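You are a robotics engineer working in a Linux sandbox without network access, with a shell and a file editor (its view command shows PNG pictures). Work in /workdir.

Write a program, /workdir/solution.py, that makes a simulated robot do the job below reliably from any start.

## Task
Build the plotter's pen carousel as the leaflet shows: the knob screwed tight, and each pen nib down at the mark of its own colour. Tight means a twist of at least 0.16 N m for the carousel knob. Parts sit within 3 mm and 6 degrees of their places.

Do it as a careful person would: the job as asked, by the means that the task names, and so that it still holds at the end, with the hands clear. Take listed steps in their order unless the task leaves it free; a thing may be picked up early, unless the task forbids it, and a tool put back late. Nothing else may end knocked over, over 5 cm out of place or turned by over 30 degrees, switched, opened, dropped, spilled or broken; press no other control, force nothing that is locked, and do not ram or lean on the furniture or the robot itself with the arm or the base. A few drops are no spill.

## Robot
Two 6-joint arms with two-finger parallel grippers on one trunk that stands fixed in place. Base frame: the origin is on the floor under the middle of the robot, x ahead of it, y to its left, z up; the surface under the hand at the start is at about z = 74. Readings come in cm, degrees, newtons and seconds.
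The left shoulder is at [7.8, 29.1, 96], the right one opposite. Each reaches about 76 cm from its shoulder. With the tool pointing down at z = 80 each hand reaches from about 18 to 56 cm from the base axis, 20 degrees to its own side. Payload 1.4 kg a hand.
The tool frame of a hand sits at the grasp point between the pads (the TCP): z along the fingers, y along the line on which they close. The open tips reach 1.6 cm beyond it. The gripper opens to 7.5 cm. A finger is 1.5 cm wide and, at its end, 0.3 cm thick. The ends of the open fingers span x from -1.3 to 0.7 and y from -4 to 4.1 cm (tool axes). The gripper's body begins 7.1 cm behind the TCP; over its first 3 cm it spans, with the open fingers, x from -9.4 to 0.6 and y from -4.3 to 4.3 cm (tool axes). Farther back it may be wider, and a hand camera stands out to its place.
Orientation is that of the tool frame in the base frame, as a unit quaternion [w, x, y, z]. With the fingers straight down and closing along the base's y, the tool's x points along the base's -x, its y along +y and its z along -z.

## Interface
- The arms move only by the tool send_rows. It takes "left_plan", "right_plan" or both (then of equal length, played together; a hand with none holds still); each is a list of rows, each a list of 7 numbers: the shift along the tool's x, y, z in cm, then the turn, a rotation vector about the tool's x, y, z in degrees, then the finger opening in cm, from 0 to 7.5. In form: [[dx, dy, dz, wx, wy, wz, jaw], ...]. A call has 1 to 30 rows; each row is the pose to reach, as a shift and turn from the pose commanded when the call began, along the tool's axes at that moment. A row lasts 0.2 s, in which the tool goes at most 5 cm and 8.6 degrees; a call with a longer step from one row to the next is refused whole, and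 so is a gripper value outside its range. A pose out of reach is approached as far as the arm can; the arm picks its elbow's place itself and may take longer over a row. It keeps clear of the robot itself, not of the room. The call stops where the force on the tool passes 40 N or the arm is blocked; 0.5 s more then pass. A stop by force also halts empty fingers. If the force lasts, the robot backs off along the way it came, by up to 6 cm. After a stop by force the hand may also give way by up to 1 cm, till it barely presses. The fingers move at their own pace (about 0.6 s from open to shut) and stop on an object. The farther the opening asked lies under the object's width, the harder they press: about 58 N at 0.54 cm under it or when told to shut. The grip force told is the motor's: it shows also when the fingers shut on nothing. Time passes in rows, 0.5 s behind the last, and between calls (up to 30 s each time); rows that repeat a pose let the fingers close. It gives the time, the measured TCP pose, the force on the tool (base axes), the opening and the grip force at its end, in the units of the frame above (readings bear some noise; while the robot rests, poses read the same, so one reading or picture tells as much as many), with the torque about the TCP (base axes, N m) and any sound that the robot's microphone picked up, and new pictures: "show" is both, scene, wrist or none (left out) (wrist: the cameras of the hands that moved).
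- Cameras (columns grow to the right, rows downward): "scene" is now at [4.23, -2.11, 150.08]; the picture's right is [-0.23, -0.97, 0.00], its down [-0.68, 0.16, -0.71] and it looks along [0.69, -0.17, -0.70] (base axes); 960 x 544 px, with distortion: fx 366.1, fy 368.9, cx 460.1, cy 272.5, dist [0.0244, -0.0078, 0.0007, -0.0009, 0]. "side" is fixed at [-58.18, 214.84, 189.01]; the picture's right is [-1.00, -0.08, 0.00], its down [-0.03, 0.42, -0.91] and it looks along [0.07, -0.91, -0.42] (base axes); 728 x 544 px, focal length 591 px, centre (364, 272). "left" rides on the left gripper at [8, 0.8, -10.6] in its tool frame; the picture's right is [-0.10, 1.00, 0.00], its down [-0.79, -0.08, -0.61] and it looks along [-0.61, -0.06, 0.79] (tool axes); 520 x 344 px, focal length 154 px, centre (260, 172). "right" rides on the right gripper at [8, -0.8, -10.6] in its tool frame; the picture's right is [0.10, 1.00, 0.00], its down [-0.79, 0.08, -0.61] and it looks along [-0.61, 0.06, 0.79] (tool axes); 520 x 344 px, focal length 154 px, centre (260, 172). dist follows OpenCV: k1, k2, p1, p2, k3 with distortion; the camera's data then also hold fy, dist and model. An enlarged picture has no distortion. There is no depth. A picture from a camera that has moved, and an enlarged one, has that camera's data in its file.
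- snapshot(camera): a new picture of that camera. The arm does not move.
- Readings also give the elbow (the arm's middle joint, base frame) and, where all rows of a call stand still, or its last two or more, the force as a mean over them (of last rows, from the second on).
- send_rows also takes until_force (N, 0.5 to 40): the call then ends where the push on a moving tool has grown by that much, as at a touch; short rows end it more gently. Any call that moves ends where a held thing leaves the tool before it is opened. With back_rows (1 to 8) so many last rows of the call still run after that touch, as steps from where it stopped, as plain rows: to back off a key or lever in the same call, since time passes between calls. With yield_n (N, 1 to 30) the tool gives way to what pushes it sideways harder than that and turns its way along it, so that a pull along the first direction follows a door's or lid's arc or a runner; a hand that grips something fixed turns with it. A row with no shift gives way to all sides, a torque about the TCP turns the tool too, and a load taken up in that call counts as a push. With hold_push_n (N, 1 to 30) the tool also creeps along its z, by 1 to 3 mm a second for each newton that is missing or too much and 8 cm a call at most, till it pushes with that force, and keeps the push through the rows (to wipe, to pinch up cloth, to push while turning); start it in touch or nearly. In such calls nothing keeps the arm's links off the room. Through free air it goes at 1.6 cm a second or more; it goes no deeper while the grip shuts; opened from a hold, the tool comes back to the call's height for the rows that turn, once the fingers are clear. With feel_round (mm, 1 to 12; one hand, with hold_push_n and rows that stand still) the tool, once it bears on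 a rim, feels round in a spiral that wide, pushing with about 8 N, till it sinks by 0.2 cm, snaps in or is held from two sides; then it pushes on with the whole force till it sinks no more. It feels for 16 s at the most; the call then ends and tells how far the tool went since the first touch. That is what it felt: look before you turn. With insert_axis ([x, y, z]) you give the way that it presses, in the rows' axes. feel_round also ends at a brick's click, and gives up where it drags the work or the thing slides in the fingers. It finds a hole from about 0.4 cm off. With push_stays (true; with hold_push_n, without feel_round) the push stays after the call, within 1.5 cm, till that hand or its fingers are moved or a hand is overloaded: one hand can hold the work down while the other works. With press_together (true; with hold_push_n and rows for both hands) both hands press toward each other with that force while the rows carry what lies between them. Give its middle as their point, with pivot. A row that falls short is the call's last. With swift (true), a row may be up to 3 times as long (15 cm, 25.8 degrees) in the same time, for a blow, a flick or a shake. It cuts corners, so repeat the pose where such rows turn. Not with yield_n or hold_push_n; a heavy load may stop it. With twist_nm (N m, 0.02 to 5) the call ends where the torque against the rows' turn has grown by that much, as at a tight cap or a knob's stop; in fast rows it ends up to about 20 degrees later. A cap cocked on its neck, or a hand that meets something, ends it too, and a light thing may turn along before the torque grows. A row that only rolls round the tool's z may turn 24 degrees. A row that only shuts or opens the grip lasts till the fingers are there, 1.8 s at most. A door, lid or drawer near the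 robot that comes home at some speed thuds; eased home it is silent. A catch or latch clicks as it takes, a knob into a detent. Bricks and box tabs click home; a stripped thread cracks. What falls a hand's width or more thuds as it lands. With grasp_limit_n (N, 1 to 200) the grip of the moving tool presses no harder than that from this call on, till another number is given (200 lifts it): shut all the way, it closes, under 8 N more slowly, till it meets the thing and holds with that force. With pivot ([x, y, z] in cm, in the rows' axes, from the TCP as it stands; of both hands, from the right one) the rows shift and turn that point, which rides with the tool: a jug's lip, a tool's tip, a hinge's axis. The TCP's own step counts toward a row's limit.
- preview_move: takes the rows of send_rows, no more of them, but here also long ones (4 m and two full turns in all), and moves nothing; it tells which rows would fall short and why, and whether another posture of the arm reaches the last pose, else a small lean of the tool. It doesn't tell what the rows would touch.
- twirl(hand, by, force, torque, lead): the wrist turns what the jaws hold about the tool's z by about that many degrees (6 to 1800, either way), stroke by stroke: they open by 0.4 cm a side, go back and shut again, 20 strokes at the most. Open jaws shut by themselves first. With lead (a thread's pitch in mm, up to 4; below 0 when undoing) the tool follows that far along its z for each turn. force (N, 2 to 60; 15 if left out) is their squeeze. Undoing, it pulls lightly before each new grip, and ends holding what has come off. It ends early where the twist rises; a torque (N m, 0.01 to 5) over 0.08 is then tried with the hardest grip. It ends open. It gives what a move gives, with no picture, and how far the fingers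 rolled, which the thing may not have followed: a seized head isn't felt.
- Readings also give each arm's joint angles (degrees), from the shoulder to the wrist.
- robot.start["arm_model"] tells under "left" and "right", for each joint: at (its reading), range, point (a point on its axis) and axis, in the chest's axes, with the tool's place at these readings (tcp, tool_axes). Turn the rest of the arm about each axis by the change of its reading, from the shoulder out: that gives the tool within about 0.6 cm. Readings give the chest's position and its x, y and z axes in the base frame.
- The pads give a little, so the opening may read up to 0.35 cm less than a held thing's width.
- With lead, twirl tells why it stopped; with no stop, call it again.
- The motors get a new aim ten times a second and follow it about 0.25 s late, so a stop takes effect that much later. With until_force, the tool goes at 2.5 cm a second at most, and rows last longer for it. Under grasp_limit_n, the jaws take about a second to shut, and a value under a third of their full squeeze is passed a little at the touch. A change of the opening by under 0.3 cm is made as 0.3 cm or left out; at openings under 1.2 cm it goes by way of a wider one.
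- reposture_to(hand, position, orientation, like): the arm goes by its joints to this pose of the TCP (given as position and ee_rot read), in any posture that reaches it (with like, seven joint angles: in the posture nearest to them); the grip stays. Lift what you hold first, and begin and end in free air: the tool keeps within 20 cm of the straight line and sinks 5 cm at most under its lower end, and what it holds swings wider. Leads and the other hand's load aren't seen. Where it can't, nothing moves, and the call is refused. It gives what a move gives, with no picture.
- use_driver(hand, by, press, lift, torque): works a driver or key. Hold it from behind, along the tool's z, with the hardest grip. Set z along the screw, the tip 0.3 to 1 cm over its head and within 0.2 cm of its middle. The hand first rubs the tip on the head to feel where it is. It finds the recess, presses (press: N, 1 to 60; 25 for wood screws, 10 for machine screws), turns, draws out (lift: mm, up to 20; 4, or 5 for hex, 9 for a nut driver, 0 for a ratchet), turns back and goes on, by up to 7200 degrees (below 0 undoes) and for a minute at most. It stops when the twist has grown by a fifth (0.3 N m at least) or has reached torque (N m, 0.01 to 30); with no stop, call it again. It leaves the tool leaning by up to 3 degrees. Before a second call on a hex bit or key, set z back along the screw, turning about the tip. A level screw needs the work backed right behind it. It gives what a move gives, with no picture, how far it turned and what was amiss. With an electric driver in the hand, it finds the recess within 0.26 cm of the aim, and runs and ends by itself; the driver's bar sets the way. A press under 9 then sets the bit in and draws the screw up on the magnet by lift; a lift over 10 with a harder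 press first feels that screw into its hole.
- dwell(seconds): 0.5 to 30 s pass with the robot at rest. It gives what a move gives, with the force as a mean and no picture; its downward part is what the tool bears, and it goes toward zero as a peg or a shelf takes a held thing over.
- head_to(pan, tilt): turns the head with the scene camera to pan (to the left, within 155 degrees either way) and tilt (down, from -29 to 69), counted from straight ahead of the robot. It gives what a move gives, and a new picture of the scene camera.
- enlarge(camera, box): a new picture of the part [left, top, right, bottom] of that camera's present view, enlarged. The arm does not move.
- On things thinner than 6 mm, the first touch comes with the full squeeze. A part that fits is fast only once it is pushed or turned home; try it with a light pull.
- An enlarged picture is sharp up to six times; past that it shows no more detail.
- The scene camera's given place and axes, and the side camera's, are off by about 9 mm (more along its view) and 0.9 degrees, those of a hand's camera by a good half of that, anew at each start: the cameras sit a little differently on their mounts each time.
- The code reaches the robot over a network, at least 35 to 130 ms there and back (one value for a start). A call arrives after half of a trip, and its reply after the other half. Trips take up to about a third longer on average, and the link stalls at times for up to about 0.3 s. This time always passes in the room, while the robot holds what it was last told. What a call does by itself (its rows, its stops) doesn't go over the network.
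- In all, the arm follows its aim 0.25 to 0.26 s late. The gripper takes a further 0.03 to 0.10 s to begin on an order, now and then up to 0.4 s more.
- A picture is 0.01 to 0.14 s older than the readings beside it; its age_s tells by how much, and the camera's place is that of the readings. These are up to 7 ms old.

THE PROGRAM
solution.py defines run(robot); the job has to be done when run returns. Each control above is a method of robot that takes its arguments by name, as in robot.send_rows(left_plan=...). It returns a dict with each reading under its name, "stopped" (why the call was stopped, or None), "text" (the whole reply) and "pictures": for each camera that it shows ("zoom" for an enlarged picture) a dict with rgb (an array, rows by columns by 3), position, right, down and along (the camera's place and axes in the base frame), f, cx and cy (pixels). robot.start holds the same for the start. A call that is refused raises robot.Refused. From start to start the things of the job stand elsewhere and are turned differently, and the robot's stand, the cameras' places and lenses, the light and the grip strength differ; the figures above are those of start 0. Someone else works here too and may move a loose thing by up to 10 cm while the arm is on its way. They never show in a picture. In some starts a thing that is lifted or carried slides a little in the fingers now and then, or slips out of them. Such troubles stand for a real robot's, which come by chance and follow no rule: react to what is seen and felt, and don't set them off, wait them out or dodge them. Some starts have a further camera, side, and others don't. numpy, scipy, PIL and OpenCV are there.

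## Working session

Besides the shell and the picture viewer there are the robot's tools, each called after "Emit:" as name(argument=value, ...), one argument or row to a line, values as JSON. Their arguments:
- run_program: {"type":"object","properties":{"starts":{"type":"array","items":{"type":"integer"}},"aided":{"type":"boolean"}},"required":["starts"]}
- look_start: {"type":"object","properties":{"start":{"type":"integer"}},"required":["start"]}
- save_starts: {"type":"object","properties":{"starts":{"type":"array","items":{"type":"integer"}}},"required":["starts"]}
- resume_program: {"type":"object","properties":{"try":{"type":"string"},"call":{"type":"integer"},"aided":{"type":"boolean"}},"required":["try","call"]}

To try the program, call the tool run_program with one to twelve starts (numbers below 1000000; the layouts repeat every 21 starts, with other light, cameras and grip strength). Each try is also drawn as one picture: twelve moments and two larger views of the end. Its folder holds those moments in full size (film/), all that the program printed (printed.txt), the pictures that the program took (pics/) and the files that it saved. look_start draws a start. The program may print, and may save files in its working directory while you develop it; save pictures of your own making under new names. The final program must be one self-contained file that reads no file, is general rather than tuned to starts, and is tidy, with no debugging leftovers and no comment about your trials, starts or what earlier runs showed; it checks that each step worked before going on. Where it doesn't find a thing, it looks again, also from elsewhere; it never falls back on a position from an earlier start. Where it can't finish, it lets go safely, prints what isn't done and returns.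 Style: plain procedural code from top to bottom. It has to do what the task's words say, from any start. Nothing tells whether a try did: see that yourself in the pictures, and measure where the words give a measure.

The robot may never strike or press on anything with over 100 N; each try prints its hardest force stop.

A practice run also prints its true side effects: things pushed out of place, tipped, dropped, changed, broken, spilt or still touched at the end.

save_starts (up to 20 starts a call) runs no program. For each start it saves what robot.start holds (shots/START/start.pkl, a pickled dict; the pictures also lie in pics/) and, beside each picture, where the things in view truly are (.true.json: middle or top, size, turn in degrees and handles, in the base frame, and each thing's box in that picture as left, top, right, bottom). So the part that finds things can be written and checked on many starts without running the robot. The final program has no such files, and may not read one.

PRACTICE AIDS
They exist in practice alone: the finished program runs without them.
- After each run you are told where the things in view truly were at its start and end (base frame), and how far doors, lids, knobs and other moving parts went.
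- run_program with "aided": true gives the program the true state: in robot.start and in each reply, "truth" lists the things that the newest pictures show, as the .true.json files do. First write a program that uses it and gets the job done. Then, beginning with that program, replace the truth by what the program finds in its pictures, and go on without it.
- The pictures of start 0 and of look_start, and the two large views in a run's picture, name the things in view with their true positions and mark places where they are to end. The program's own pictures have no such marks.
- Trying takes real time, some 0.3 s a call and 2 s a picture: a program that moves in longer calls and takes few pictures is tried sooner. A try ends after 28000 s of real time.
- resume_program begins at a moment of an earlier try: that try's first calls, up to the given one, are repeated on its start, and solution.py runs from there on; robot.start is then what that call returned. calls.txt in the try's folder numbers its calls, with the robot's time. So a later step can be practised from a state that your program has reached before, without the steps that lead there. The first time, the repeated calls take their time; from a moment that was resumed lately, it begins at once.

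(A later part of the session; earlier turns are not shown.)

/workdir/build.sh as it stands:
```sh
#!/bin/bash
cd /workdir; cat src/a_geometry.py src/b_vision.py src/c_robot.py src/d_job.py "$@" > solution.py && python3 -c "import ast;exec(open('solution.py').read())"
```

Emit:
run_program(
  starts=[33,34,35,36,37,38,39,40,41,43,52,55],
  aided=false,
)

```text
start 33: the program ran to its end; ended at 965 s after 601 calls; force stops 0; side effects: none; picture: runs/023_start33/film.png
truly, at the start (base frame, cm): carousel base middle [51.7, -6.8, 77.6], turned -75.0 degrees; spacer tube middle [62.5, -39.1, 76.2], turned 77.0 degrees; guide disc middle [59.4, 24.0, 75.7], turned -17.0 degrees; black carousel pen middle [47.4, 15.9, 79.2], turned -93.0 degrees; red carousel pen middle [47.0, -36.6, 79.2], turned -105.0 degrees; orange carousel pen middle [44.8, -45.1, 79.2], turned -105.0 degrees; yellow carousel pen middle [47.8, 24.7, 79.2], turned -93.0 degrees; green carousel pen middle [47.2, 11.5, 79.2], turned -93.0 degrees; blue carousel pen middle [48.2, -32.3, 79.2], turned -105.0 degrees; purple carousel pen middle [47.6, 20.3, 79.2], turned -93.0 degrees; pink carousel pen middle [45.9, -40.9, 79.2], turned -105.0 degrees; carousel knob middle [58.9, -46.8, 76.0], turned 5.0 degrees; carousel knob board middle [52.7, -40.3, 76.6], turned -105.0 degrees; carousel disc board middle [53.9, 17.8, 76.6], turned -93.0 degrees; small yellow t-shirt middle [34.7, 50.8, 77.5], its own corners (two of the hem, then the upper outer ends) [[26.9, 50.1, 74.5], [34.1, 51.1, 74.5], [39.8, 40.7, 74.5], [29.3, 58.3, 74.5]], the middle of its top edge [43.2, 48.4, 74.9], 21% lying open; shirt tote middle [45.2, 49.5, 77.0], turned -90.0 degrees
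truly, at the end (base frame, cm): carousel base middle [34.8, -5.8, 77.6], turned -48.0 degrees; spacer tube middle [34.8, -5.8, 76.8], turned 96.0 degrees; guide disc middle [34.8, -5.8, 79.1], turned -48.0 degrees; black carousel pen middle [32.9, -9.7, 78.8], turned -109.0 degrees; red carousel pen middle [36.3, -10.0, 78.8], turned -77.0 degrees; orange carousel pen middle [38.8, -7.7, 78.8], turned -29.0 degrees; yellow carousel pen middle [39.0, -4.4, 78.8], turned -149.0 degrees; green carousel pen middle [36.7, -1.8, 78.8], turned -99.0 degrees; blue carousel pen middle [33.4, -1.7, 78.8], turned -75.0 degrees; purple carousel pen middle [30.9, -3.9, 78.8], turned -124.0 degrees; pink carousel pen middle [30.7, -7.3, 78.8], turned -46.0 degrees; carousel knob middle [34.8, -5.8, 81.2], turned 38.0 degrees; small yellow t-shirt middle [34.7, 50.8, 77.5], its own corners (two of the hem, then the upper outer ends) [[26.9, 50.1, 74.5], [34.1, 51.1, 74.5], [39.8, 40.7, 74.5], [29.3, 58.3, 74.5]], the middle of its top edge [43.2, 48.4, 74.9], 21% lying open; shirt tote middle [45.2, 49.5, 77.0], turned -90.0 degrees; carousel knob board middle [52.7, -40.4, 76.6], turned -105.0 degrees; small green t-shirt middle [55.6, 50.2, 77.6], its own corners (two of the hem, then the upper outer ends) [[53.8, 49.4, 76.5], [55.9, 48.8, 74.5], [57.5, 56.3, 74.5], [58.0, 39.8, 75.2]], the middle of its top edge [61.8, 49.9, 74.5], 20% lying open
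The carousel is built.

start 34: the program ran to its end; ended at 996 s after 621 calls; force stops 0; side effects: none; picture: runs/023_start34/film.png
truly, at the start (base frame, cm): carousel base middle [56.7, -16.3, 77.6], turned -95.0 degrees; spacer tube middle [68.3, -52.9, 75.8], turned 73.0 degrees; guide disc middle [67.5, 7.5, 75.7], turned 15.0 degrees; black carousel pen middle [52.0, 10.8, 79.2], turned -90.0 degrees; red carousel pen middle [52.6, -39.7, 79.2], turned -91.0 degrees; orange carousel pen middle [52.5, -48.5, 79.2], turned -91.0 degrees; yellow carousel pen middle [52.0, 19.6, 79.2], turned -90.0 degrees; green carousel pen middle [52.0, 6.4, 79.2], turned -90.0 degrees; blue carousel pen middle [52.7, -35.3, 79.2], turned -91.0 degrees; purple carousel pen middle [52.0, 15.2, 79.2], turned -90.0 degrees; pink carousel pen middle [52.6, -44.1, 79.2], turned -91.0 degrees; carousel knob middle [58.6, -53.8, 75.2], turned -172.0 degrees; carousel disc board middle [58.4, 13.0, 76.6], turned -90.0 degrees; small yellow t-shirt middle [39.7, 45.8, 77.5], its own corners (two of the hem, then the upper outer ends) [[31.9, 45.1, 74.5], [39.1, 46.1, 74.5], [44.7, 35.7, 74.5], [34.3, 53.3, 74.5]], the middle of its top edge [48.2, 43.4, 74.9], 21% lying open; carousel knob board middle [59.0, -42.0, 76.6], turned -91.0 degrees; shirt tote middle [50.2, 44.5, 77.0], turned -90.0 degrees
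truly, at the end (base frame, cm): carousel base middle [34.8, -6.1, 77.6], turned -49.0 degrees; spacer tube middle [34.7, -6.0, 76.8], turned 151.0 degrees; guide disc middle [34.8, -6.1, 79.1], turned 41.0 degrees; black carousel pen middle [32.8, -10.0, 78.8], turned -97.0 degrees; red carousel pen middle [36.2, -10.2, 78.8], turned -47.0 degrees; orange carousel pen middle [38.7, -8.0, 78.8], turned -13.0 degrees; yellow carousel pen middle [39.0, -4.7, 78.8], turned -144.0 degrees; green carousel pen middle [36.7, -2.1, 78.8], turned -96.0 degrees; blue carousel pen middle [33.4, -1.9, 78.8], turned -70.0 degrees; purple carousel pen middle [30.8, -4.2, 78.8], turned -133.0 degrees; pink carousel pen middle [30.6, -7.5, 78.8], turned -29.0 degrees; carousel knob middle [34.8, -6.1, 81.2], turned -108.0 degrees; small yellow t-shirt middle [39.7, 45.8, 77.5], its own corners (two of the hem, then the upper outer ends) [[31.9, 45.1, 74.5], [39.1, 46.1, 74.5], [44.7, 35.7, 74.5], [34.3, 53.3, 74.5]], the middle of its top edge [48.2, 43.4, 74.9], 21% lying open; shirt tote middle [50.2, 44.5, 77.0], turned -90.0 degrees; carousel knob board middle [59.0, -42.0, 76.6], turned -91.0 degrees
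The carousel is built.

start 35: the program ran to its end; ended at 888 s after 595 calls; force stops 0; side effects: none; picture: runs/023_start35/film.png
truly, at the start (base frame, cm): carousel base middle [51.8, -13.1, 77.6], turned -82.0 degrees; spacer tube middle [55.1, -34.0, 76.2], turned -74.0 degrees; guide disc middle [63.7, 23.9, 75.7], turned 142.0 degrees; black carousel pen middle [47.6, 15.4, 79.2], turned -93.0 degrees; red carousel pen middle [47.7, -37.0, 79.2], turned -85.0 degrees; orange carousel pen middle [48.5, -45.8, 79.2], turned -85.0 degrees; yellow carousel pen middle [48.0, 24.2, 79.2], turned -93.0 degrees; green carousel pen middle [47.4, 11.0, 79.2], turned -93.0 degrees; blue carousel pen middle [47.3, -32.6, 79.2], turned -85.0 degrees; purple carousel pen middle [47.8, 19.8, 79.2], turned -93.0 degrees; pink carousel pen middle [48.1, -41.4, 79.2], turned -85.0 degrees; carousel knob middle [58.5, -40.3, 76.0], turned 130.0 degrees; small yellow t-shirt middle [34.7, 50.8, 77.5], its own corners (two of the hem, then the upper outer ends) [[26.9, 50.1, 74.5], [34.1, 51.1, 74.5], [39.8, 40.7, 74.5], [29.3, 58.3, 74.5]], the middle of its top edge [43.2, 48.4, 74.9], 21% lying open; shirt tote middle [45.2, 49.5, 77.0], turned -90.0 degrees; carousel knob board middle [54.3, -38.6, 76.6], turned -85.0 degrees; small green t-shirt middle [55.6, 50.2, 77.6], its own corners (two of the hem, then the upper outer ends) [[53.8, 49.4, 76.5], [55.9, 48.8, 74.5], [57.5, 56.3, 74.5], [58.0, 39.8, 75.2]], the middle of its top edge [61.8, 49.9, 74.5], 20% lying open
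truly, at the end (base frame, cm): carousel base middle [35.0, -6.6, 77.6], turned -48.0 degrees; spacer tube middle [35.0, -6.6, 76.8], turned -26.0 degrees; guide disc middle [35.0, -6.6, 79.1], turned 132.0 degrees; black carousel pen middle [33.1, -10.6, 78.8], turned -102.0 degrees; red carousel pen middle [36.5, -10.8, 78.8], turned -46.0 degrees; orange carousel pen middle [38.9, -8.5, 78.8], turned -10.0 degrees; yellow carousel pen middle [39.1, -5.2, 78.8], turned -154.0 degrees; green carousel pen middle [36.9, -2.7, 78.8], turned -101.0 degrees; blue carousel pen middle [33.5, -2.5, 78.8], turned -60.0 degrees; purple carousel pen middle [31.0, -4.8, 78.8], turned -135.0 degrees; pink carousel pen middle [30.9, -8.1, 78.8], turned -30.0 degrees; carousel knob middle [35.0, -6.6, 81.2], turned -150.0 degrees; small yellow t-shirt middle [34.7, 50.8, 77.5], its own corners (two of the hem, then the upper outer ends) [[26.9, 50.1, 74.5], [34.1, 51.1, 74.5], [39.8, 40.7, 74.5], [29.3, 58.3, 74.5]], the middle of its top edge [43.2, 48.4, 74.9], 21% lying open; shirt tote middle [45.2, 49.5, 77.0], turned -90.0 degrees; small green t-shirt middle [55.6, 50.2, 77.6], its own corners (two of the hem, then the upper outer ends) [[53.8, 49.4, 76.5], [55.9, 48.8, 74.5], [57.5, 56.3, 74.5], [58.0, 39.8, 75.2]], the middle of its top edge [61.8, 49.9, 74.5], 20% lying open; carousel knob board middle [54.3, -38.6, 76.6], turned -85.0 degrees
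The carousel is built.

start 36: the program ran to its end; ended at 976 s after 594 calls; force stops 0; side effects: none; picture: runs/023_start36/film.png
truly, at the start (base frame, cm): carousel base middle [52.5, -14.1, 77.6], turned -120.0 degrees; spacer tube middle [56.8, -40.8, 76.2], turned -24.0 degrees; guide disc middle [63.1, 19.7, 75.7], turned 158.0 degrees; black carousel pen middle [47.1, 10.7, 79.2], turned -93.0 degrees; red carousel pen middle [47.2, -40.0, 79.2], turned -91.0 degrees; orange carousel pen middle [47.1, -48.8, 79.2], turned -91.0 degrees; yellow carousel pen middle [47.5, 19.5, 79.2], turned -93.0 degrees; green carousel pen middle [46.9, 6.3, 79.2], turned -93.0 degrees; blue carousel pen middle [47.3, -35.6, 79.2], turned -91.0 degrees; purple carousel pen middle [47.3, 15.1, 79.2], turned -93.0 degrees; pink carousel pen middle [47.1, -44.4, 79.2], turned -91.0 degrees; carousel knob middle [54.0, -50.9, 76.0], turned -157.0 degrees; carousel knob board middle [53.6, -42.2, 76.6], turned -91.0 degrees; carousel disc board middle [53.6, 12.6, 76.6], turned -93.0 degrees; small yellow t-shirt middle [34.7, 45.8, 77.5], its own corners (two of the hem, then the upper outer ends) [[26.9, 45.1, 74.5], [34.1, 46.1, 74.5], [39.7, 35.7, 74.5], [29.3, 53.3, 74.5]], the middle of its top edge [43.2, 43.4, 74.9], 21% lying open; shirt tote middle [45.2, 44.5, 77.0], turned -90.0 degrees
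truly, at the end (base frame, cm): carousel base middle [35.4, -6.8, 77.6], turned -139.0 degrees; spacer tube middle [35.5, -6.9, 76.8], turned 68.0 degrees; guide disc middle [35.4, -6.8, 79.1], turned 130.0 degrees; black carousel pen middle [31.5, -4.9, 78.8], turned -138.0 degrees; red carousel pen middle [31.2, -8.3, 78.8], turned -38.0 degrees; orange carousel pen middle [33.5, -10.8, 78.8], turned -45.0 degrees; yellow carousel pen middle [36.8, -11.0, 78.8], turned -111.0 degrees; green carousel pen middle [39.4, -8.9, 78.8], turned -131.0 degrees; blue carousel pen middle [39.6, -5.5, 78.8], turned -43.0 degrees; purple carousel pen middle [37.3, -3.0, 78.8], turned -104.0 degrees; pink carousel pen middle [34.1, -2.7, 78.8], turned -63.0 degrees; carousel knob middle [35.4, -6.8, 81.2], turned -95.0 degrees; small yellow t-shirt middle [34.7, 45.8, 77.5], its own corners (two of the hem, then the upper outer ends) [[26.9, 45.1, 74.5], [34.1, 46.1, 74.5], [39.7, 35.7, 74.5], [29.3, 53.3, 74.5]], the middle of its top edge [43.2, 43.4, 74.9], 21% lying open; shirt tote middle [45.2, 44.5, 77.0], turned -90.0 degrees; carousel knob board middle [53.6, -42.2, 76.6], turned -91.0 degrees; small green t-shirt middle [55.6, 45.2, 77.6], its own corners (two of the hem, then the upper outer ends) [[53.8, 44.4, 76.5], [55.9, 43.8, 74.5], [57.5, 51.3, 74.5], [58.0, 34.8, 75.2]], the middle of its top edge [61.8, 44.9, 74.5], 20% lying open
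The carousel is built.

start 37: the program ran to its end; ended at 1163 s after 698 calls; force stops 1, the hardest at 46 N; side effects: none; picture: runs/023_start37/film.png
truly, at the start (base frame, cm): carousel base middle [57.1, -14.3, 77.6], turned -55.0 degrees; spacer tube middle [68.8, -38.1, 76.0], turned 159.0 degrees; guide disc middle [68.5, 24.3, 75.6], turned 175.0 degrees; black carousel pen middle [52.4, 17.5, 79.2], turned -81.0 degrees; red carousel pen middle [51.9, -37.3, 79.2], turned -80.0 degrees; orange carousel pen middle [53.3, -46.0, 79.2], turned -80.0 degrees; yellow carousel pen middle [51.0, 26.2, 79.2], turned -81.0 degrees; green carousel pen middle [53.1, 13.1, 79.2], turned -81.0 degrees; blue carousel pen middle [51.1, -33.0, 79.2], turned -80.0 degrees; purple carousel pen middle [51.7, 21.8, 79.2], turned -81.0 degrees; pink carousel pen middle [52.6, -41.6, 79.2], turned -80.0 degrees; carousel knob middle [65.8, -44.4, 76.0], turned -5.0 degrees; carousel disc board middle [58.4, 20.6, 76.6], turned -81.0 degrees; small yellow t-shirt middle [39.7, 50.8, 77.5], its own corners (two of the hem, then the upper outer ends) [[31.9, 50.1, 74.5], [39.1, 51.1, 74.5], [44.8, 40.7, 74.5], [34.3, 58.3, 74.5]], the middle of its top edge [48.2, 48.4, 74.9], 21% lying open; shirt tote middle [50.2, 49.5, 77.0], turned -90.0 degrees
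truly, at the end (base frame, cm): carousel base middle [35.0, -6.1, 77.6], turned -48.0 degrees; spacer tube middle [35.0, -6.0, 76.8], turned 15.0 degrees; guide disc middle [35.0, -6.1, 79.1], turned 132.0 degrees; black carousel pen middle [33.2, -10.1, 78.8], turned -109.0 degrees; red carousel pen middle [36.5, -10.2, 78.8], turned -58.0 degrees; orange carousel pen middle [39.0, -7.9, 78.8], turned -26.0 degrees; yellow carousel pen middle [39.1, -4.6, 78.8], turned -147.0 degrees; green carousel pen middle [36.8, -2.1, 78.8], turned -83.0 degrees; blue carousel pen middle [33.5, -2.0, 78.8], turned -59.0 degrees; purple carousel pen middle [31.1, -4.3, 78.8], turned -124.0 degrees; pink carousel pen middle [30.8, -7.5, 78.8], turned -27.0 degrees; carousel knob middle [35.0, -6.1, 81.2], turned 13.0 degrees; small yellow t-shirt middle [39.7, 50.8, 77.5], its own corners (two of the hem, then the upper outer ends) [[31.9, 50.1, 74.5], [39.1, 51.1, 74.5], [44.8, 40.7, 74.5], [34.3, 58.3, 74.5]], the middle of its top edge [48.2, 48.4, 74.9], 21% lying open; shirt tote middle [50.2, 49.5, 77.0], turned -90.0 degrees; small green t-shirt middle [60.6, 50.2, 77.6], its own corners (two of the hem, then the upper outer ends) [[58.8, 49.4, 76.5], [60.9, 48.8, 74.5], [62.5, 56.3, 74.5], [63.0, 39.8, 75.2]], the middle of its top edge [66.8, 49.9, 74.5], 20% lying open; carousel knob board middle [58.6, -38.3, 76.6], turned -81.0 degrees
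tube: the right hand did not get there: stopped in row 29 (right hand): the held thing left the tool; the commanded pose is now the measured one; looking again
tube: the right hand did not get there: stopped in row 2 (right hand): the force on the tool passed its limit at 46 N (the readings are from after the stop); the commanded pose is now the measured one; looking again
tube: the tube is not where it was; looking again
The carousel is built.

start 38: the program ran to its end; ended at 939 s after 578 calls; force stops 0; side effects: none; picture: runs/023_start38/film.png
truly, at the start (base frame, cm): carousel base middle [57.3, -10.7, 77.6], turned -101.0 degrees; spacer tube middle [59.4, -44.6, 76.2], turned -113.0 degrees; guide disc middle [59.9, 5.8, 75.7], turned -6.0 degrees; black carousel pen middle [51.8, 12.4, 79.2], turned -99.0 degrees; red carousel pen middle [50.6, -42.2, 79.2], turned -78.0 degrees; orange carousel pen middle [52.4, -50.8, 79.2], turned -78.0 degrees; yellow carousel pen middle [53.2, 21.1, 79.2], turned -99.0 degrees; green carousel pen middle [51.1, 8.1, 79.2], turned -99.0 degrees; blue carousel pen middle [49.7, -37.9, 79.2], turned -78.0 degrees; purple carousel pen middle [52.5, 16.8, 79.2], turned -99.0 degrees; pink carousel pen middle [51.5, -46.5, 79.2], turned -78.0 degrees; carousel knob middle [68.0, -50.2, 76.0], turned -48.0 degrees; small yellow t-shirt middle [39.7, 45.8, 77.5], its own corners (two of the hem, then the upper outer ends) [[31.9, 45.1, 74.5], [39.1, 46.1, 74.5], [44.7, 35.7, 74.5], [34.3, 53.3, 74.5]], the middle of its top edge [48.2, 43.4, 74.9], 21% lying open; carousel disc board middle [58.4, 13.5, 76.6], turned -99.0 degrees; carousel knob board middle [57.3, -43.1, 76.6], turned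 -78.0 degrees; shirt tote middle [50.2, 44.5, 77.0], turned -90.0 degrees
truly, at the end (base frame, cm): carousel base middle [35.2, -7.2, 77.6], turned -47.0 degrees; spacer tube middle [35.2, -7.3, 76.8], turned -59.0 degrees; guide disc middle [35.2, -7.2, 79.1], turned -47.0 degrees; black carousel pen middle [33.3, -11.2, 78.8], turned -111.0 degrees; red carousel pen middle [36.7, -11.3, 78.8], turned -51.0 degrees; orange carousel pen middle [39.2, -9.0, 78.8], turned 23.0 degrees; yellow carousel pen middle [39.3, -5.7, 78.8], turned -151.0 degrees; green carousel pen middle [37.0, -3.3, 78.8], turned -111.0 degrees; blue carousel pen middle [33.7, -3.1, 78.8], turned -53.0 degrees; purple carousel pen middle [31.3, -5.4, 78.8], turned -131.0 degrees; pink carousel pen middle [31.1, -8.7, 78.8], turned -14.0 degrees; carousel knob middle [35.2, -7.2, 81.2], turned 30.0 degrees; small yellow t-shirt middle [39.7, 45.8, 77.5], its own corners (two of the hem, then the upper outer ends) [[31.9, 45.1, 74.5], [39.1, 46.1, 74.5], [44.7, 35.7, 74.5], [34.3, 53.3, 74.5]], the middle of its top edge [48.2, 43.4, 74.9], 21% lying open; shirt tote middle [50.2, 44.5, 77.0], turned -90.0 degrees; carousel knob board middle [57.3, -43.1, 76.6], turned -78.0 degrees
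The carousel is built.

start 39: the program ran to its end; ended at 1189 s after 649 calls; force stops 0; side effects: none; picture: runs/023_start39/film.png
truly, at the start (base frame, cm): carousel base middle [56.9, -3.8, 77.6], turned -98.0 degrees; spacer tube middle [64.6, -25.4, 76.2], turned -117.0 degrees; guide disc middle [64.9, 19.6, 75.7], turned -62.0 degrees; black carousel pen middle [53.2, 22.5, 79.2], turned -88.0 degrees; red carousel pen middle [51.9, -32.6, 79.2], turned -88.0 degrees; orange carousel pen middle [52.2, -41.3, 79.2], turned -88.0 degrees; yellow carousel pen middle [52.9, 31.2, 79.2], turned -88.0 degrees; green carousel pen middle [53.3, 18.1, 79.2], turned -88.0 degrees; blue carousel pen middle [51.8, -28.2, 79.2], turned -88.0 degrees; purple carousel pen middle [53.0, 26.8, 79.2], turned -88.0 degrees; pink carousel pen middle [52.0, -36.9, 79.2], turned -88.0 degrees; carousel knob middle [59.4, -35.3, 76.0], turned -153.0 degrees; carousel knob board middle [58.4, -34.5, 76.6], turned -88.0 degrees; carousel disc board middle [59.5, 24.9, 76.6], turned -88.0 degrees; small yellow t-shirt middle [39.6, 55.8, 77.5], its own corners (two of the hem, then the upper outer ends) [[31.9, 55.1, 74.5], [39.1, 56.1, 74.5], [44.7, 45.7, 74.5], [34.2, 63.3, 74.5]], the middle of its top edge [48.1, 53.4, 74.9], 21% lying open; shirt tote middle [50.2, 54.5, 77.0], turned -90.0 degrees
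truly, at the end (base frame, cm): carousel base middle [34.9, -6.7, 77.6], turned -49.0 degrees; spacer tube middle [34.9, -6.7, 76.8], turned -47.0 degrees; guide disc middle [34.9, -6.7, 79.1], turned -139.0 degrees; black carousel pen middle [32.9, -10.6, 78.8], turned -162.0 degrees; red carousel pen middle [36.3, -10.8, 78.8], turned -60.0 degrees; orange carousel pen middle [38.9, -8.7, 78.8], turned -19.0 degrees; yellow carousel pen middle [39.0, -5.3, 78.8], turned -160.0 degrees; green carousel pen middle [36.9, -2.8, 78.8], turned -93.0 degrees; blue carousel pen middle [33.5, -2.5, 78.8], turned -61.0 degrees; purple carousel pen middle [31.0, -4.7, 78.8], turned -135.0 degrees; pink carousel pen middle [30.8, -8.1, 78.8], turned -42.0 degrees; carousel knob middle [34.9, -6.7, 81.2], turned -112.0 degrees; small yellow t-shirt middle [39.6, 55.8, 77.5], its own corners (two of the hem, then the upper outer ends) [[31.9, 55.1, 74.5], [39.1, 56.1, 74.5], [44.7, 45.7, 74.5], [34.2, 63.3, 74.5]], the middle of its top edge [48.1, 53.4, 74.9], 21% lying open; shirt tote middle [50.2, 54.5, 77.0], turned -90.0 degrees; small green t-shirt middle [60.6, 55.3, 77.6], its own corners (two of the hem, then the upper outer ends) [[58.8, 54.4, 76.5], [60.9, 53.8, 74.5], [62.5, 61.3, 74.5], [63.0, 44.8, 75.2]], the middle of its top edge [66.8, 54.9, 74.5], 20% lying open
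disc: the disc is not where it was; looking again
orange pen: the orange pen is not where it was; looking again
The carousel is built.

start 40: the program ran to its end; ended at 915 s after 570 calls; force stops 0; side effects: none; picture: runs/023_start40/film.png
truly, at the start (base frame, cm): carousel base middle [57.2, -9.3, 77.6], turned -105.0 degrees; spacer tube middle [61.9, -30.6, 76.2], turned -81.0 degrees; guide disc middle [62.0, 13.2, 75.7], turned 5.0 degrees; black carousel pen middle [52.0, 15.8, 79.2], turned -90.0 degrees; red carousel pen middle [52.8, -37.5, 79.2], turned -89.0 degrees; orange carousel pen middle [53.0, -46.3, 79.2], turned -89.0 degrees; yellow carousel pen middle [52.0, 24.6, 79.2], turned -90.0 degrees; green carousel pen middle [52.0, 11.4, 79.2], turned -90.0 degrees; blue carousel pen middle [52.7, -33.1, 79.2], turned -89.0 degrees; purple carousel pen middle [52.0, 20.2, 79.2], turned -90.0 degrees; pink carousel pen middle [52.9, -41.9, 79.2], turned -89.0 degrees; carousel knob middle [59.5, -47.0, 76.0], turned -4.0 degrees; carousel disc board middle [58.4, 18.0, 76.6], turned -90.0 degrees; carousel knob board middle [59.3, -39.5, 76.6], turned -89.0 degrees; small yellow t-shirt middle [39.7, 50.8, 77.5], its own corners (two of the hem, then the upper outer ends) [[31.9, 50.1, 74.5], [39.1, 51.1, 74.5], [44.8, 40.7, 74.5], [34.3, 58.3, 74.5]], the middle of its top edge [48.2, 48.4, 74.9], 21% lying open; shirt tote middle [50.2, 49.5, 77.0], turned -90.0 degrees
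truly, at the end (base frame, cm): carousel base middle [35.1, -6.6, 77.6], turned -48.0 degrees; spacer tube middle [35.1, -6.5, 76.8], turned -28.0 degrees; guide disc middle [35.1, -6.6, 79.1], turned -48.0 degrees; black carousel pen middle [33.2, -10.5, 78.8], turned -97.0 degrees; red carousel pen middle [36.5, -10.7, 78.8], turned -54.0 degrees; orange carousel pen middle [39.0, -8.5, 78.8], turned 1.0 degrees; yellow carousel pen middle [39.2, -5.1, 78.8], turned -156.0 degrees; green carousel pen middle [37.0, -2.6, 78.8], turned -97.0 degrees; blue carousel pen middle [33.6, -2.5, 78.8], turned -64.0 degrees; purple carousel pen middle [31.1, -4.7, 78.8], turned -131.0 degrees; pink carousel pen middle [31.0, -8.0, 78.8], turned -41.0 degrees; carousel knob middle [35.1, -6.6, 81.2], turned 64.0 degrees; small yellow t-shirt middle [39.7, 50.8, 77.5], its own corners (two of the hem, then the upper outer ends) [[31.9, 50.1, 74.5], [39.1, 51.1, 74.5], [44.8, 40.7, 74.5], [34.3, 58.3, 74.5]], the middle of its top edge [48.2, 48.4, 74.9], 21% lying open; shirt tote middle [50.2, 49.5, 77.0], turned -90.0 degrees; carousel knob board middle [59.3, -39.5, 76.6], turned -89.0 degrees
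The carousel is built.

start 41: the program ran to its end; ended at 1053 s after 583 calls; force stops 0; side effects: none; picture: runs/023_start41/film.png
truly, at the start (base frame, cm): carousel base middle [53.1, -27.5, 77.6], turned -96.0 degrees; spacer tube middle [54.8, -52.5, 76.2], turned -24.0 degrees; guide disc middle [63.1, 7.2, 75.7], turned 19.0 degrees; black carousel pen middle [48.6, 3.7, 79.2], turned -94.0 degrees; red carousel pen middle [47.5, -50.7, 79.2], turned -83.0 degrees; orange carousel pen middle [48.5, -59.4, 79.2], turned -83.0 degrees; yellow carousel pen middle [49.2, 12.5, 79.2], turned -94.0 degrees; green carousel pen middle [48.3, -0.7, 79.2], turned -94.0 degrees; blue carousel pen middle [47.0, -46.3, 79.2], turned -83.0 degrees; purple carousel pen middle [48.9, 8.1, 79.2], turned -94.0 degrees; pink carousel pen middle [48.0, -55.0, 79.2], turned -83.0 degrees; carousel knob middle [62.5, -55.4, 76.0], turned 90.0 degrees; small yellow t-shirt middle [34.7, 35.8, 77.5], its own corners (two of the hem, then the upper outer ends) [[26.9, 35.1, 74.5], [34.1, 36.1, 74.5], [39.7, 25.7, 74.5], [29.3, 43.3, 74.5]], the middle of its top edge [43.2, 33.4, 74.9], 21% lying open; shirt tote middle [45.2, 34.5, 77.0], turned -90.0 degrees; small green t-shirt middle [55.6, 35.2, 77.6], its own corners (two of the hem, then the upper outer ends) [[53.8, 34.4, 76.5], [55.9, 33.8, 74.5], [57.5, 41.3, 74.5], [58.0, 24.8, 75.2]], the middle of its top edge [61.8, 34.9, 74.5], 20% lying open; carousel knob board middle [54.1, -52.1, 76.6], turned -83.0 degrees
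truly, at the end (base frame, cm): carousel base middle [34.7, -5.5, 77.6], turned -49.0 degrees; spacer tube middle [34.7, -5.6, 76.8], turned 38.0 degrees; guide disc middle [34.7, -5.5, 79.1], turned 41.0 degrees; black carousel pen middle [32.7, -9.4, 78.8], turned -114.0 degrees; red carousel pen middle [36.1, -9.7, 78.8], turned -10.0 degrees; orange carousel pen middle [38.7, -7.5, 78.8], turned 16.0 degrees; yellow carousel pen middle [38.9, -4.1, 78.8], turned -143.0 degrees; green carousel pen middle [36.7, -1.6, 78.8], turned -98.0 degrees; blue carousel pen middle [33.3, -1.4, 78.8], turned -39.0 degrees; purple carousel pen middle [30.8, -3.6, 78.8], turned -120.0 degrees; pink carousel pen middle [30.5, -6.9, 78.8], turned -13.0 degrees; carousel knob middle [34.7, -5.5, 81.2], turned -169.0 degrees; small yellow t-shirt middle [34.7, 35.8, 77.5], its own corners (two of the hem, then the upper outer ends) [[26.9, 35.1, 74.5], [34.1, 36.1, 74.5], [39.7, 25.7, 74.5], [29.3, 43.3, 74.5]], the middle of its top edge [43.2, 33.4, 74.9], 21% lying open; shirt tote middle [45.2, 34.5, 77.0], turned -90.0 degrees; carousel knob board middle [54.1, -52.1, 76.6], turned -83.0 degrees; small green t-shirt middle [55.6, 35.2, 77.6], its own corners (two of the hem, then the upper outer ends) [[53.8, 34.4, 76.5], [55.9, 33.8, 74.5], [57.5, 41.3, 74.5], [58.0, 24.8, 75.2]], the middle of its top edge [61.8, 34.9, 74.5], 20% lying open
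The carousel is built.

start 43: the program ran to its end; ended at 893 s after 561 calls; force stops 0; side effects: none; picture: runs/023_start43/film.png
truly, at the start (base frame, cm): carousel base middle [53.1, -7.4, 77.6], turned -102.0 degrees; spacer tube middle [63.8, -33.6, 76.2], turned 115.0 degrees; guide disc middle [59.3, 25.0, 75.7], turned 107.0 degrees; black carousel pen middle [48.1, 16.8, 79.2], turned -94.0 degrees; red carousel pen middle [48.3, -34.8, 79.2], turned -85.0 degrees; orange carousel pen middle [49.0, -43.5, 79.2], turned -85.0 degrees; yellow carousel pen middle [48.8, 25.6, 79.2], turned -94.0 degrees; green carousel pen middle [47.7, 12.4, 79.2], turned -94.0 degrees; blue carousel pen middle [47.9, -30.4, 79.2], turned -85.0 degrees; purple carousel pen middle [48.4, 21.2, 79.2], turned -94.0 degrees; pink carousel pen middle [48.6, -39.2, 79.2], turned -85.0 degrees; carousel knob middle [55.3, -49.9, 75.2], turned 55.0 degrees; carousel disc board middle [54.6, 18.5, 76.6], turned -94.0 degrees; carousel knob board middle [54.8, -36.4, 76.6], turned -85.0 degrees; small yellow t-shirt middle [34.6, 50.8, 77.5], its own corners (two of the hem, then the upper outer ends) [[26.9, 50.1, 74.5], [34.1, 51.1, 74.5], [39.7, 40.7, 74.5], [29.2, 58.3, 74.5]], the middle of its top edge [43.1, 48.4, 74.9], 21% lying open; shirt tote middle [45.2, 49.5, 77.0], turned -90.0 degrees
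truly, at the end (base frame, cm): carousel base middle [35.0, -6.8, 77.6], turned -47.0 degrees; spacer tube middle [35.1, -6.8, 76.8], turned -177.0 degrees; guide disc middle [35.0, -6.9, 79.1], turned 42.0 degrees; black carousel pen middle [33.2, -10.8, 78.8], turned -131.0 degrees; red carousel pen middle [36.6, -11.0, 78.8], turned -54.0 degrees; orange carousel pen middle [39.0, -8.7, 78.8], turned -14.0 degrees; yellow carousel pen middle [39.1, -5.3, 78.8], turned -155.0 degrees; green carousel pen middle [36.9, -2.9, 78.8], turned -104.0 degrees; blue carousel pen middle [33.5, -2.7, 78.8], turned -58.0 degrees; purple carousel pen middle [31.1, -5.0, 78.8], turned -138.0 degrees; pink carousel pen middle [30.9, -8.4, 78.8], turned -40.0 degrees; carousel knob middle [35.0, -6.8, 81.2], turned 124.0 degrees; small yellow t-shirt middle [34.6, 50.8, 77.5], its own corners (two of the hem, then the upper outer ends) [[26.9, 50.1, 74.5], [34.1, 51.1, 74.5], [39.7, 40.7, 74.5], [29.2, 58.3, 74.5]], the middle of its top edge [43.1, 48.4, 74.9], 21% lying open; shirt tote middle [45.2, 49.5, 77.0], turned -90.0 degrees; small green t-shirt middle [55.6, 50.3, 77.6], its own corners (two of the hem, then the upper outer ends) [[53.8, 49.4, 76.5], [55.9, 48.8, 74.5], [57.5, 56.3, 74.5], [58.0, 39.8, 75.2]], the middle of its top edge [61.8, 49.9, 74.5], 20% lying open; carousel knob board middle [54.8, -36.5, 76.6], turned -85.0 degrees
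The carousel is built.

start 52: the program ran to its end; ended at 989 s after 603 calls; force stops 0; side effects: none; picture: runs/023_start52/film.png
truly, at the start (base frame, cm): carousel base middle [51.9, -7.4, 77.6], turned -92.0 degrees; spacer tube middle [62.6, -47.8, 75.9], turned -81.0 degrees; guide disc middle [60.2, 24.2, 75.7], turned -47.0 degrees; black carousel pen middle [45.8, 15.6, 79.2], turned -95.0 degrees; red carousel pen middle [47.3, -34.7, 79.2], turned -92.0 degrees; orange carousel pen middle [47.0, -43.5, 79.2], turned -92.0 degrees; yellow carousel pen middle [46.5, 24.3, 79.2], turned -95.0 degrees; green carousel pen middle [45.4, 11.2, 79.2], turned -95.0 degrees; blue carousel pen middle [47.4, -30.3, 79.2], turned -92.0 degrees; purple carousel pen middle [46.2, 20.0, 79.2], turned -95.0 degrees; pink carousel pen middle [47.1, -39.1, 79.2], turned -92.0 degrees; carousel knob middle [58.4, -39.9, 76.0], turned -44.0 degrees; carousel disc board middle [52.4, 17.2, 76.6], turned -95.0 degrees; small yellow t-shirt middle [34.7, 50.8, 77.5], its own corners (two of the hem, then the upper outer ends) [[26.9, 50.1, 74.5], [34.1, 51.1, 74.5], [39.8, 40.7, 74.5], [29.3, 58.3, 74.5]], the middle of its top edge [43.2, 48.4, 74.9], 21% lying open; carousel knob board middle [53.6, -37.1, 76.6], turned -92.0 degrees; shirt tote middle [45.2, 49.5, 77.0], turned -90.0 degrees
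truly, at the end (base frame, cm): carousel base middle [34.5, -5.1, 77.6], turned -49.0 degrees; spacer tube middle [34.6, -5.2, 76.8], turned -56.0 degrees; guide disc middle [34.5, -5.1, 79.1], turned -140.0 degrees; black carousel pen middle [32.5, -9.0, 78.8], turned -100.0 degrees; red carousel pen middle [35.8, -9.3, 78.8], turned -57.0 degrees; orange carousel pen middle [38.4, -7.1, 78.8], turned -14.0 degrees; yellow carousel pen middle [38.7, -3.7, 78.8], turned -160.0 degrees; green carousel pen middle [36.6, -1.2, 78.8], turned -99.0 degrees; blue carousel pen middle [33.2, -0.9, 78.8], turned -76.0 degrees; purple carousel pen middle [30.7, -3.1, 78.8], turned -131.0 degrees; pink carousel pen middle [30.3, -6.4, 78.8], turned -28.0 degrees; carousel knob middle [34.5, -5.1, 81.2], turned 5.0 degrees; small yellow t-shirt middle [34.7, 50.8, 77.5], its own corners (two of the hem, then the upper outer ends) [[26.9, 50.1, 74.5], [34.1, 51.1, 74.5], [39.8, 40.7, 74.5], [29.3, 58.3, 74.5]], the middle of its top edge [43.2, 48.4, 74.9], 21% lying open; shirt tote middle [45.2, 49.5, 77.0], turned -90.0 degrees; small green t-shirt middle [55.6, 50.2, 77.6], its own corners (two of the hem, then the upper outer ends) [[53.8, 49.4, 76.5], [55.9, 48.8, 74.5], [57.5, 56.3, 74.5], [58.0, 39.8, 75.2]], the middle of its top edge [61.8, 49.9, 74.5], 20% lying open; carousel knob board middle [53.5, -37.2, 76.6], turned -92.0 degrees
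The carousel is built.

start 55: the program ran to its end; ended at 1055 s after 608 calls; force stops 0; side effects: none; picture: runs/023_start55/film.png
truly, at the start (base frame, cm): carousel base middle [56.7, -16.3, 77.6], turned -95.0 degrees; spacer tube middle [68.3, -52.9, 75.8], turned 73.0 degrees; guide disc middle [67.5, 7.5, 75.7], turned 15.0 degrees; black carousel pen middle [52.0, 10.8, 79.2], turned -90.0 degrees; red carousel pen middle [52.6, -39.7, 79.2], turned -91.0 degrees; orange carousel pen middle [52.5, -48.5, 79.2], turned -91.0 degrees; yellow carousel pen middle [52.0, 19.6, 79.2], turned -90.0 degrees; green carousel pen middle [52.0, 6.4, 79.2], turned -90.0 degrees; blue carousel pen middle [52.7, -35.3, 79.2], turned -91.0 degrees; purple carousel pen middle [52.0, 15.2, 79.2], turned -90.0 degrees; pink carousel pen middle [52.6, -44.1, 79.2], turned -91.0 degrees; carousel knob middle [58.6, -53.8, 75.2], turned -172.0 degrees; carousel disc board middle [58.4, 13.0, 76.6], turned -90.0 degrees; small yellow t-shirt middle [39.7, 45.8, 77.5], its own corners (two of the hem, then the upper outer ends) [[31.9, 45.1, 74.5], [39.1, 46.1, 74.5], [44.7, 35.7, 74.5], [34.3, 53.3, 74.5]], the middle of its top edge [48.2, 43.4, 74.9], 21% lying open; carousel knob board middle [59.0, -42.0, 76.6], turned -91.0 degrees; shirt tote middle [50.2, 44.5, 77.0], turned -90.0 degrees
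truly, at the end (base frame, cm): carousel base middle [33.8, -6.0, 77.6], turned -49.0 degrees; spacer tube middle [33.9, -6.0, 76.8], turned 109.0 degrees; guide disc middle [33.8, -6.0, 79.1], turned 42.0 degrees; black carousel pen middle [32.0, -10.0, 78.8], turned -166.0 degrees; red carousel pen middle [35.2, -10.1, 78.8], turned -64.0 degrees; orange carousel pen middle [37.8, -7.9, 78.8], turned -22.0 degrees; yellow carousel pen middle [38.0, -4.6, 78.8], turned -138.0 degrees; green carousel pen middle [35.7, -2.0, 78.8], turned -96.0 degrees; blue carousel pen middle [32.4, -1.9, 78.8], turned -69.0 degrees; purple carousel pen middle [29.9, -4.1, 78.8], turned -134.0 degrees; pink carousel pen middle [29.7, -7.4, 78.8], turned -34.0 degrees; carousel knob middle [33.8, -6.0, 81.2], turned -108.0 degrees; small yellow t-shirt middle [39.7, 45.8, 77.5], its own corners (two of the hem, then the upper outer ends) [[31.9, 45.1, 74.5], [39.1, 46.1, 74.5], [44.7, 35.7, 74.5], [34.3, 53.3, 74.5]], the middle of its top edge [48.2, 43.4, 74.9], 21% lying open; shirt tote middle [50.2, 44.5, 77.0], turned -90.0 degrees; carousel knob board middle [59.0, -42.0, 76.6], turned -91.0 degrees
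base: the right hand did not get there: stopped in row 16 (right hand): the held thing left the tool; the commanded pose is now the measured one; looking again
The carousel is built.
```

```bash
cd /workdir; ./build.sh; python3 dr.py 023_ all | grep -v 'is built' | grep . | sed 's/ trueNone//g' | cut -c1-400; grep -B14 -m1 "PRINT.*46 N" runs/023_start37/log.txt | grep -v TEXT | sed -E 's/  */ /g' | cut -c1-170; grep -B7 "PRINT orange" runs/023_start39/log.txt | sed -E 's/  */ /g' | cut -c1-150
```

```text
start37 tube r:fp45l60r2.6 stage ! 29 : the held thing left the tool F[41.0 -26.7 76.1]t90 r:sp20l70r2.2 ! 2 : the force on the tool passed its limit at 4 F[41.0 -26.7 76.1]t90 r:sp5l95r3.3 stage r:sp30l60r5.3 !the tube is not where it was(L60) stage r:sp10l21r6.3 lower 
start39 disc !the disc is not where it was(L47) nf nf F[59.8 25.6 75.5]t3 l:sp20l23r2.7 lower 
start39 orange !the orange pen is not where it was(L196) F[51.9 -39.4 79.1]t6 r:sp25l19r2.2 lower 
start55 base ! 16 : the held thing left the tool r:sp20l20r10.6 
plan_grasp tube
 -> right square pitch 20 heading -32 outward 5 lean 70 room 2.2
 #80 157s r [ 41.7 -27.1 84. ] n17 d[ 19.68 26.87 -16.4 ] err[-0.01 0.03 0.01] 0.2 F [-2. 0. 1.] Tz 0.03 jaw 7.45 0 
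 #81 158s r [ 41.6 -27.1 83.1] n2 d[ 0.01 -0.03 -1.01] err[-0.07 0.05 0.09] 0.2 F [-0. 1. -0.] Tz 0.01 jaw 7.45 0 
 L42 tube 0.53 g7 at [ 41.59 -26.4 76.08] moved [ 0.55 0.32 -0.12] [0.1 0.2 0.6] tilt 90.3 
 #83 161s r [ 42.2 -27. 80. ] n3 d[ 0.63 0.27 -3.4 ] err[-0.09 -0.13 0.29] 0.5 F [-2. -0. 4.] Tz -0.05 jaw 6.16 0 {'until_force': 20} 
 #84 162s r [ 42.3 -26.9 80. ] n2 d[ 0.09 0.13 -0.29] err[-0. -0.04 0.27] 0.8 F [-2. -1. 7.] Tz -0.17 jaw 6.16 0 {'until_force': 20} 
 #85 163s r [ 42.2 -26.9 79.9] n2 d[ 0. 0.04 -0.27] err[-0.08 -0.08 0.14] 0.6 F [-2. -1. 11.] Tz -0.2 jaw 6.16 0 {'until_force': 20} 
 L43 tube 0.57 g1 at [ 41.6 -26.31 75.91] moved [ 0.01 0.09 -0.17] [0.2 0.4 0.1] tilt 90.8 
 #87 165s r [ 42.3 -26.9 79.8] n2 d[ 0.09 0.17 -0.52] err[-0.01 -0.15 0.41] 0.5 F [-4. -1. 19.] Tz -0.25 jaw 6.16 0 
 #88 166s r [ 42.2 -26.9 79.6] n2 d[ 0.01 0.15 -0.41] err[-0.14 -0.13 0.27] 0.6 F [-2. -2. 23.] Tz -0.38 jaw 6.12 0 
 #89 167s r [ 42.2 -26.8 79.6] n2 d[ 0.14 0.13 -0.27] err[-0.1 -0.05 0.22] 0.8 F [-3. -3. 26.] Tz -0.46 jaw 6.12 0 
 #90 168s r [ 42. -26.9 79.9] n3 d[ 0.1 0.05 -2.82] err[-0.32 -0.2 3.12] 1.9 F [-1. -0. 13.] Tz -0.02 jaw 6.16 0 {'until_force': 20} stopped in row 2 (right hand): the fo
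PRINT tube: the right hand did not get there: stopped in row 2 (right hand): the force on the tool passed its limit at 46 N (the readings are from after the stop); the co
 -> right square pitch 20 heading -12 outward -12 lean 20 room 0.5
 #409 844s l [39. -5. 87.8] n3 d[0. 0. 3.] err[ 0.05 -0. -0.09] 0.1 F [ 1. -1. -1.] Tz -0.04 jaw 2.44 0 
 #410 850s l [ 22. 54. 100.1] n27 d[-16.95 58.97 12.21] err[ 0.05 -0.02 0.13] 0.4 F [0. 1. 1.] Tz 0.01 jaw 2.44 0 
 #411 854s r [ 55.5 -40.2 84.8] n17 d[ 33.74 13.66 -15.5 ] err[-0.07 -0.02 0.08] 0.4 F [-2. 1. 0.] Tz 0.01 jaw 7.47 0 
 L194 orange 0.26 g7 at [ 54.22 -42.2 76.77] moved [-1.66 -2. 1.26] [-1.5 0.4 0. ] tilt 1.6 
 L195 orange 0.29 polished at [ 54.23 -42.28 76.8 ] moved [-1.65 -2.07 1.28] [-2.9 -0.1 0. ] tilt 2.9 
 L196 orange 0.33 g91 at [ 53.47 -42.09 78.41] moved [-2.4 -1.89 2.89] [ -6.4 -11.2 0. ] tilt 12.9 
PRINT orange pen: the orange pen is not where it was; looking again
```

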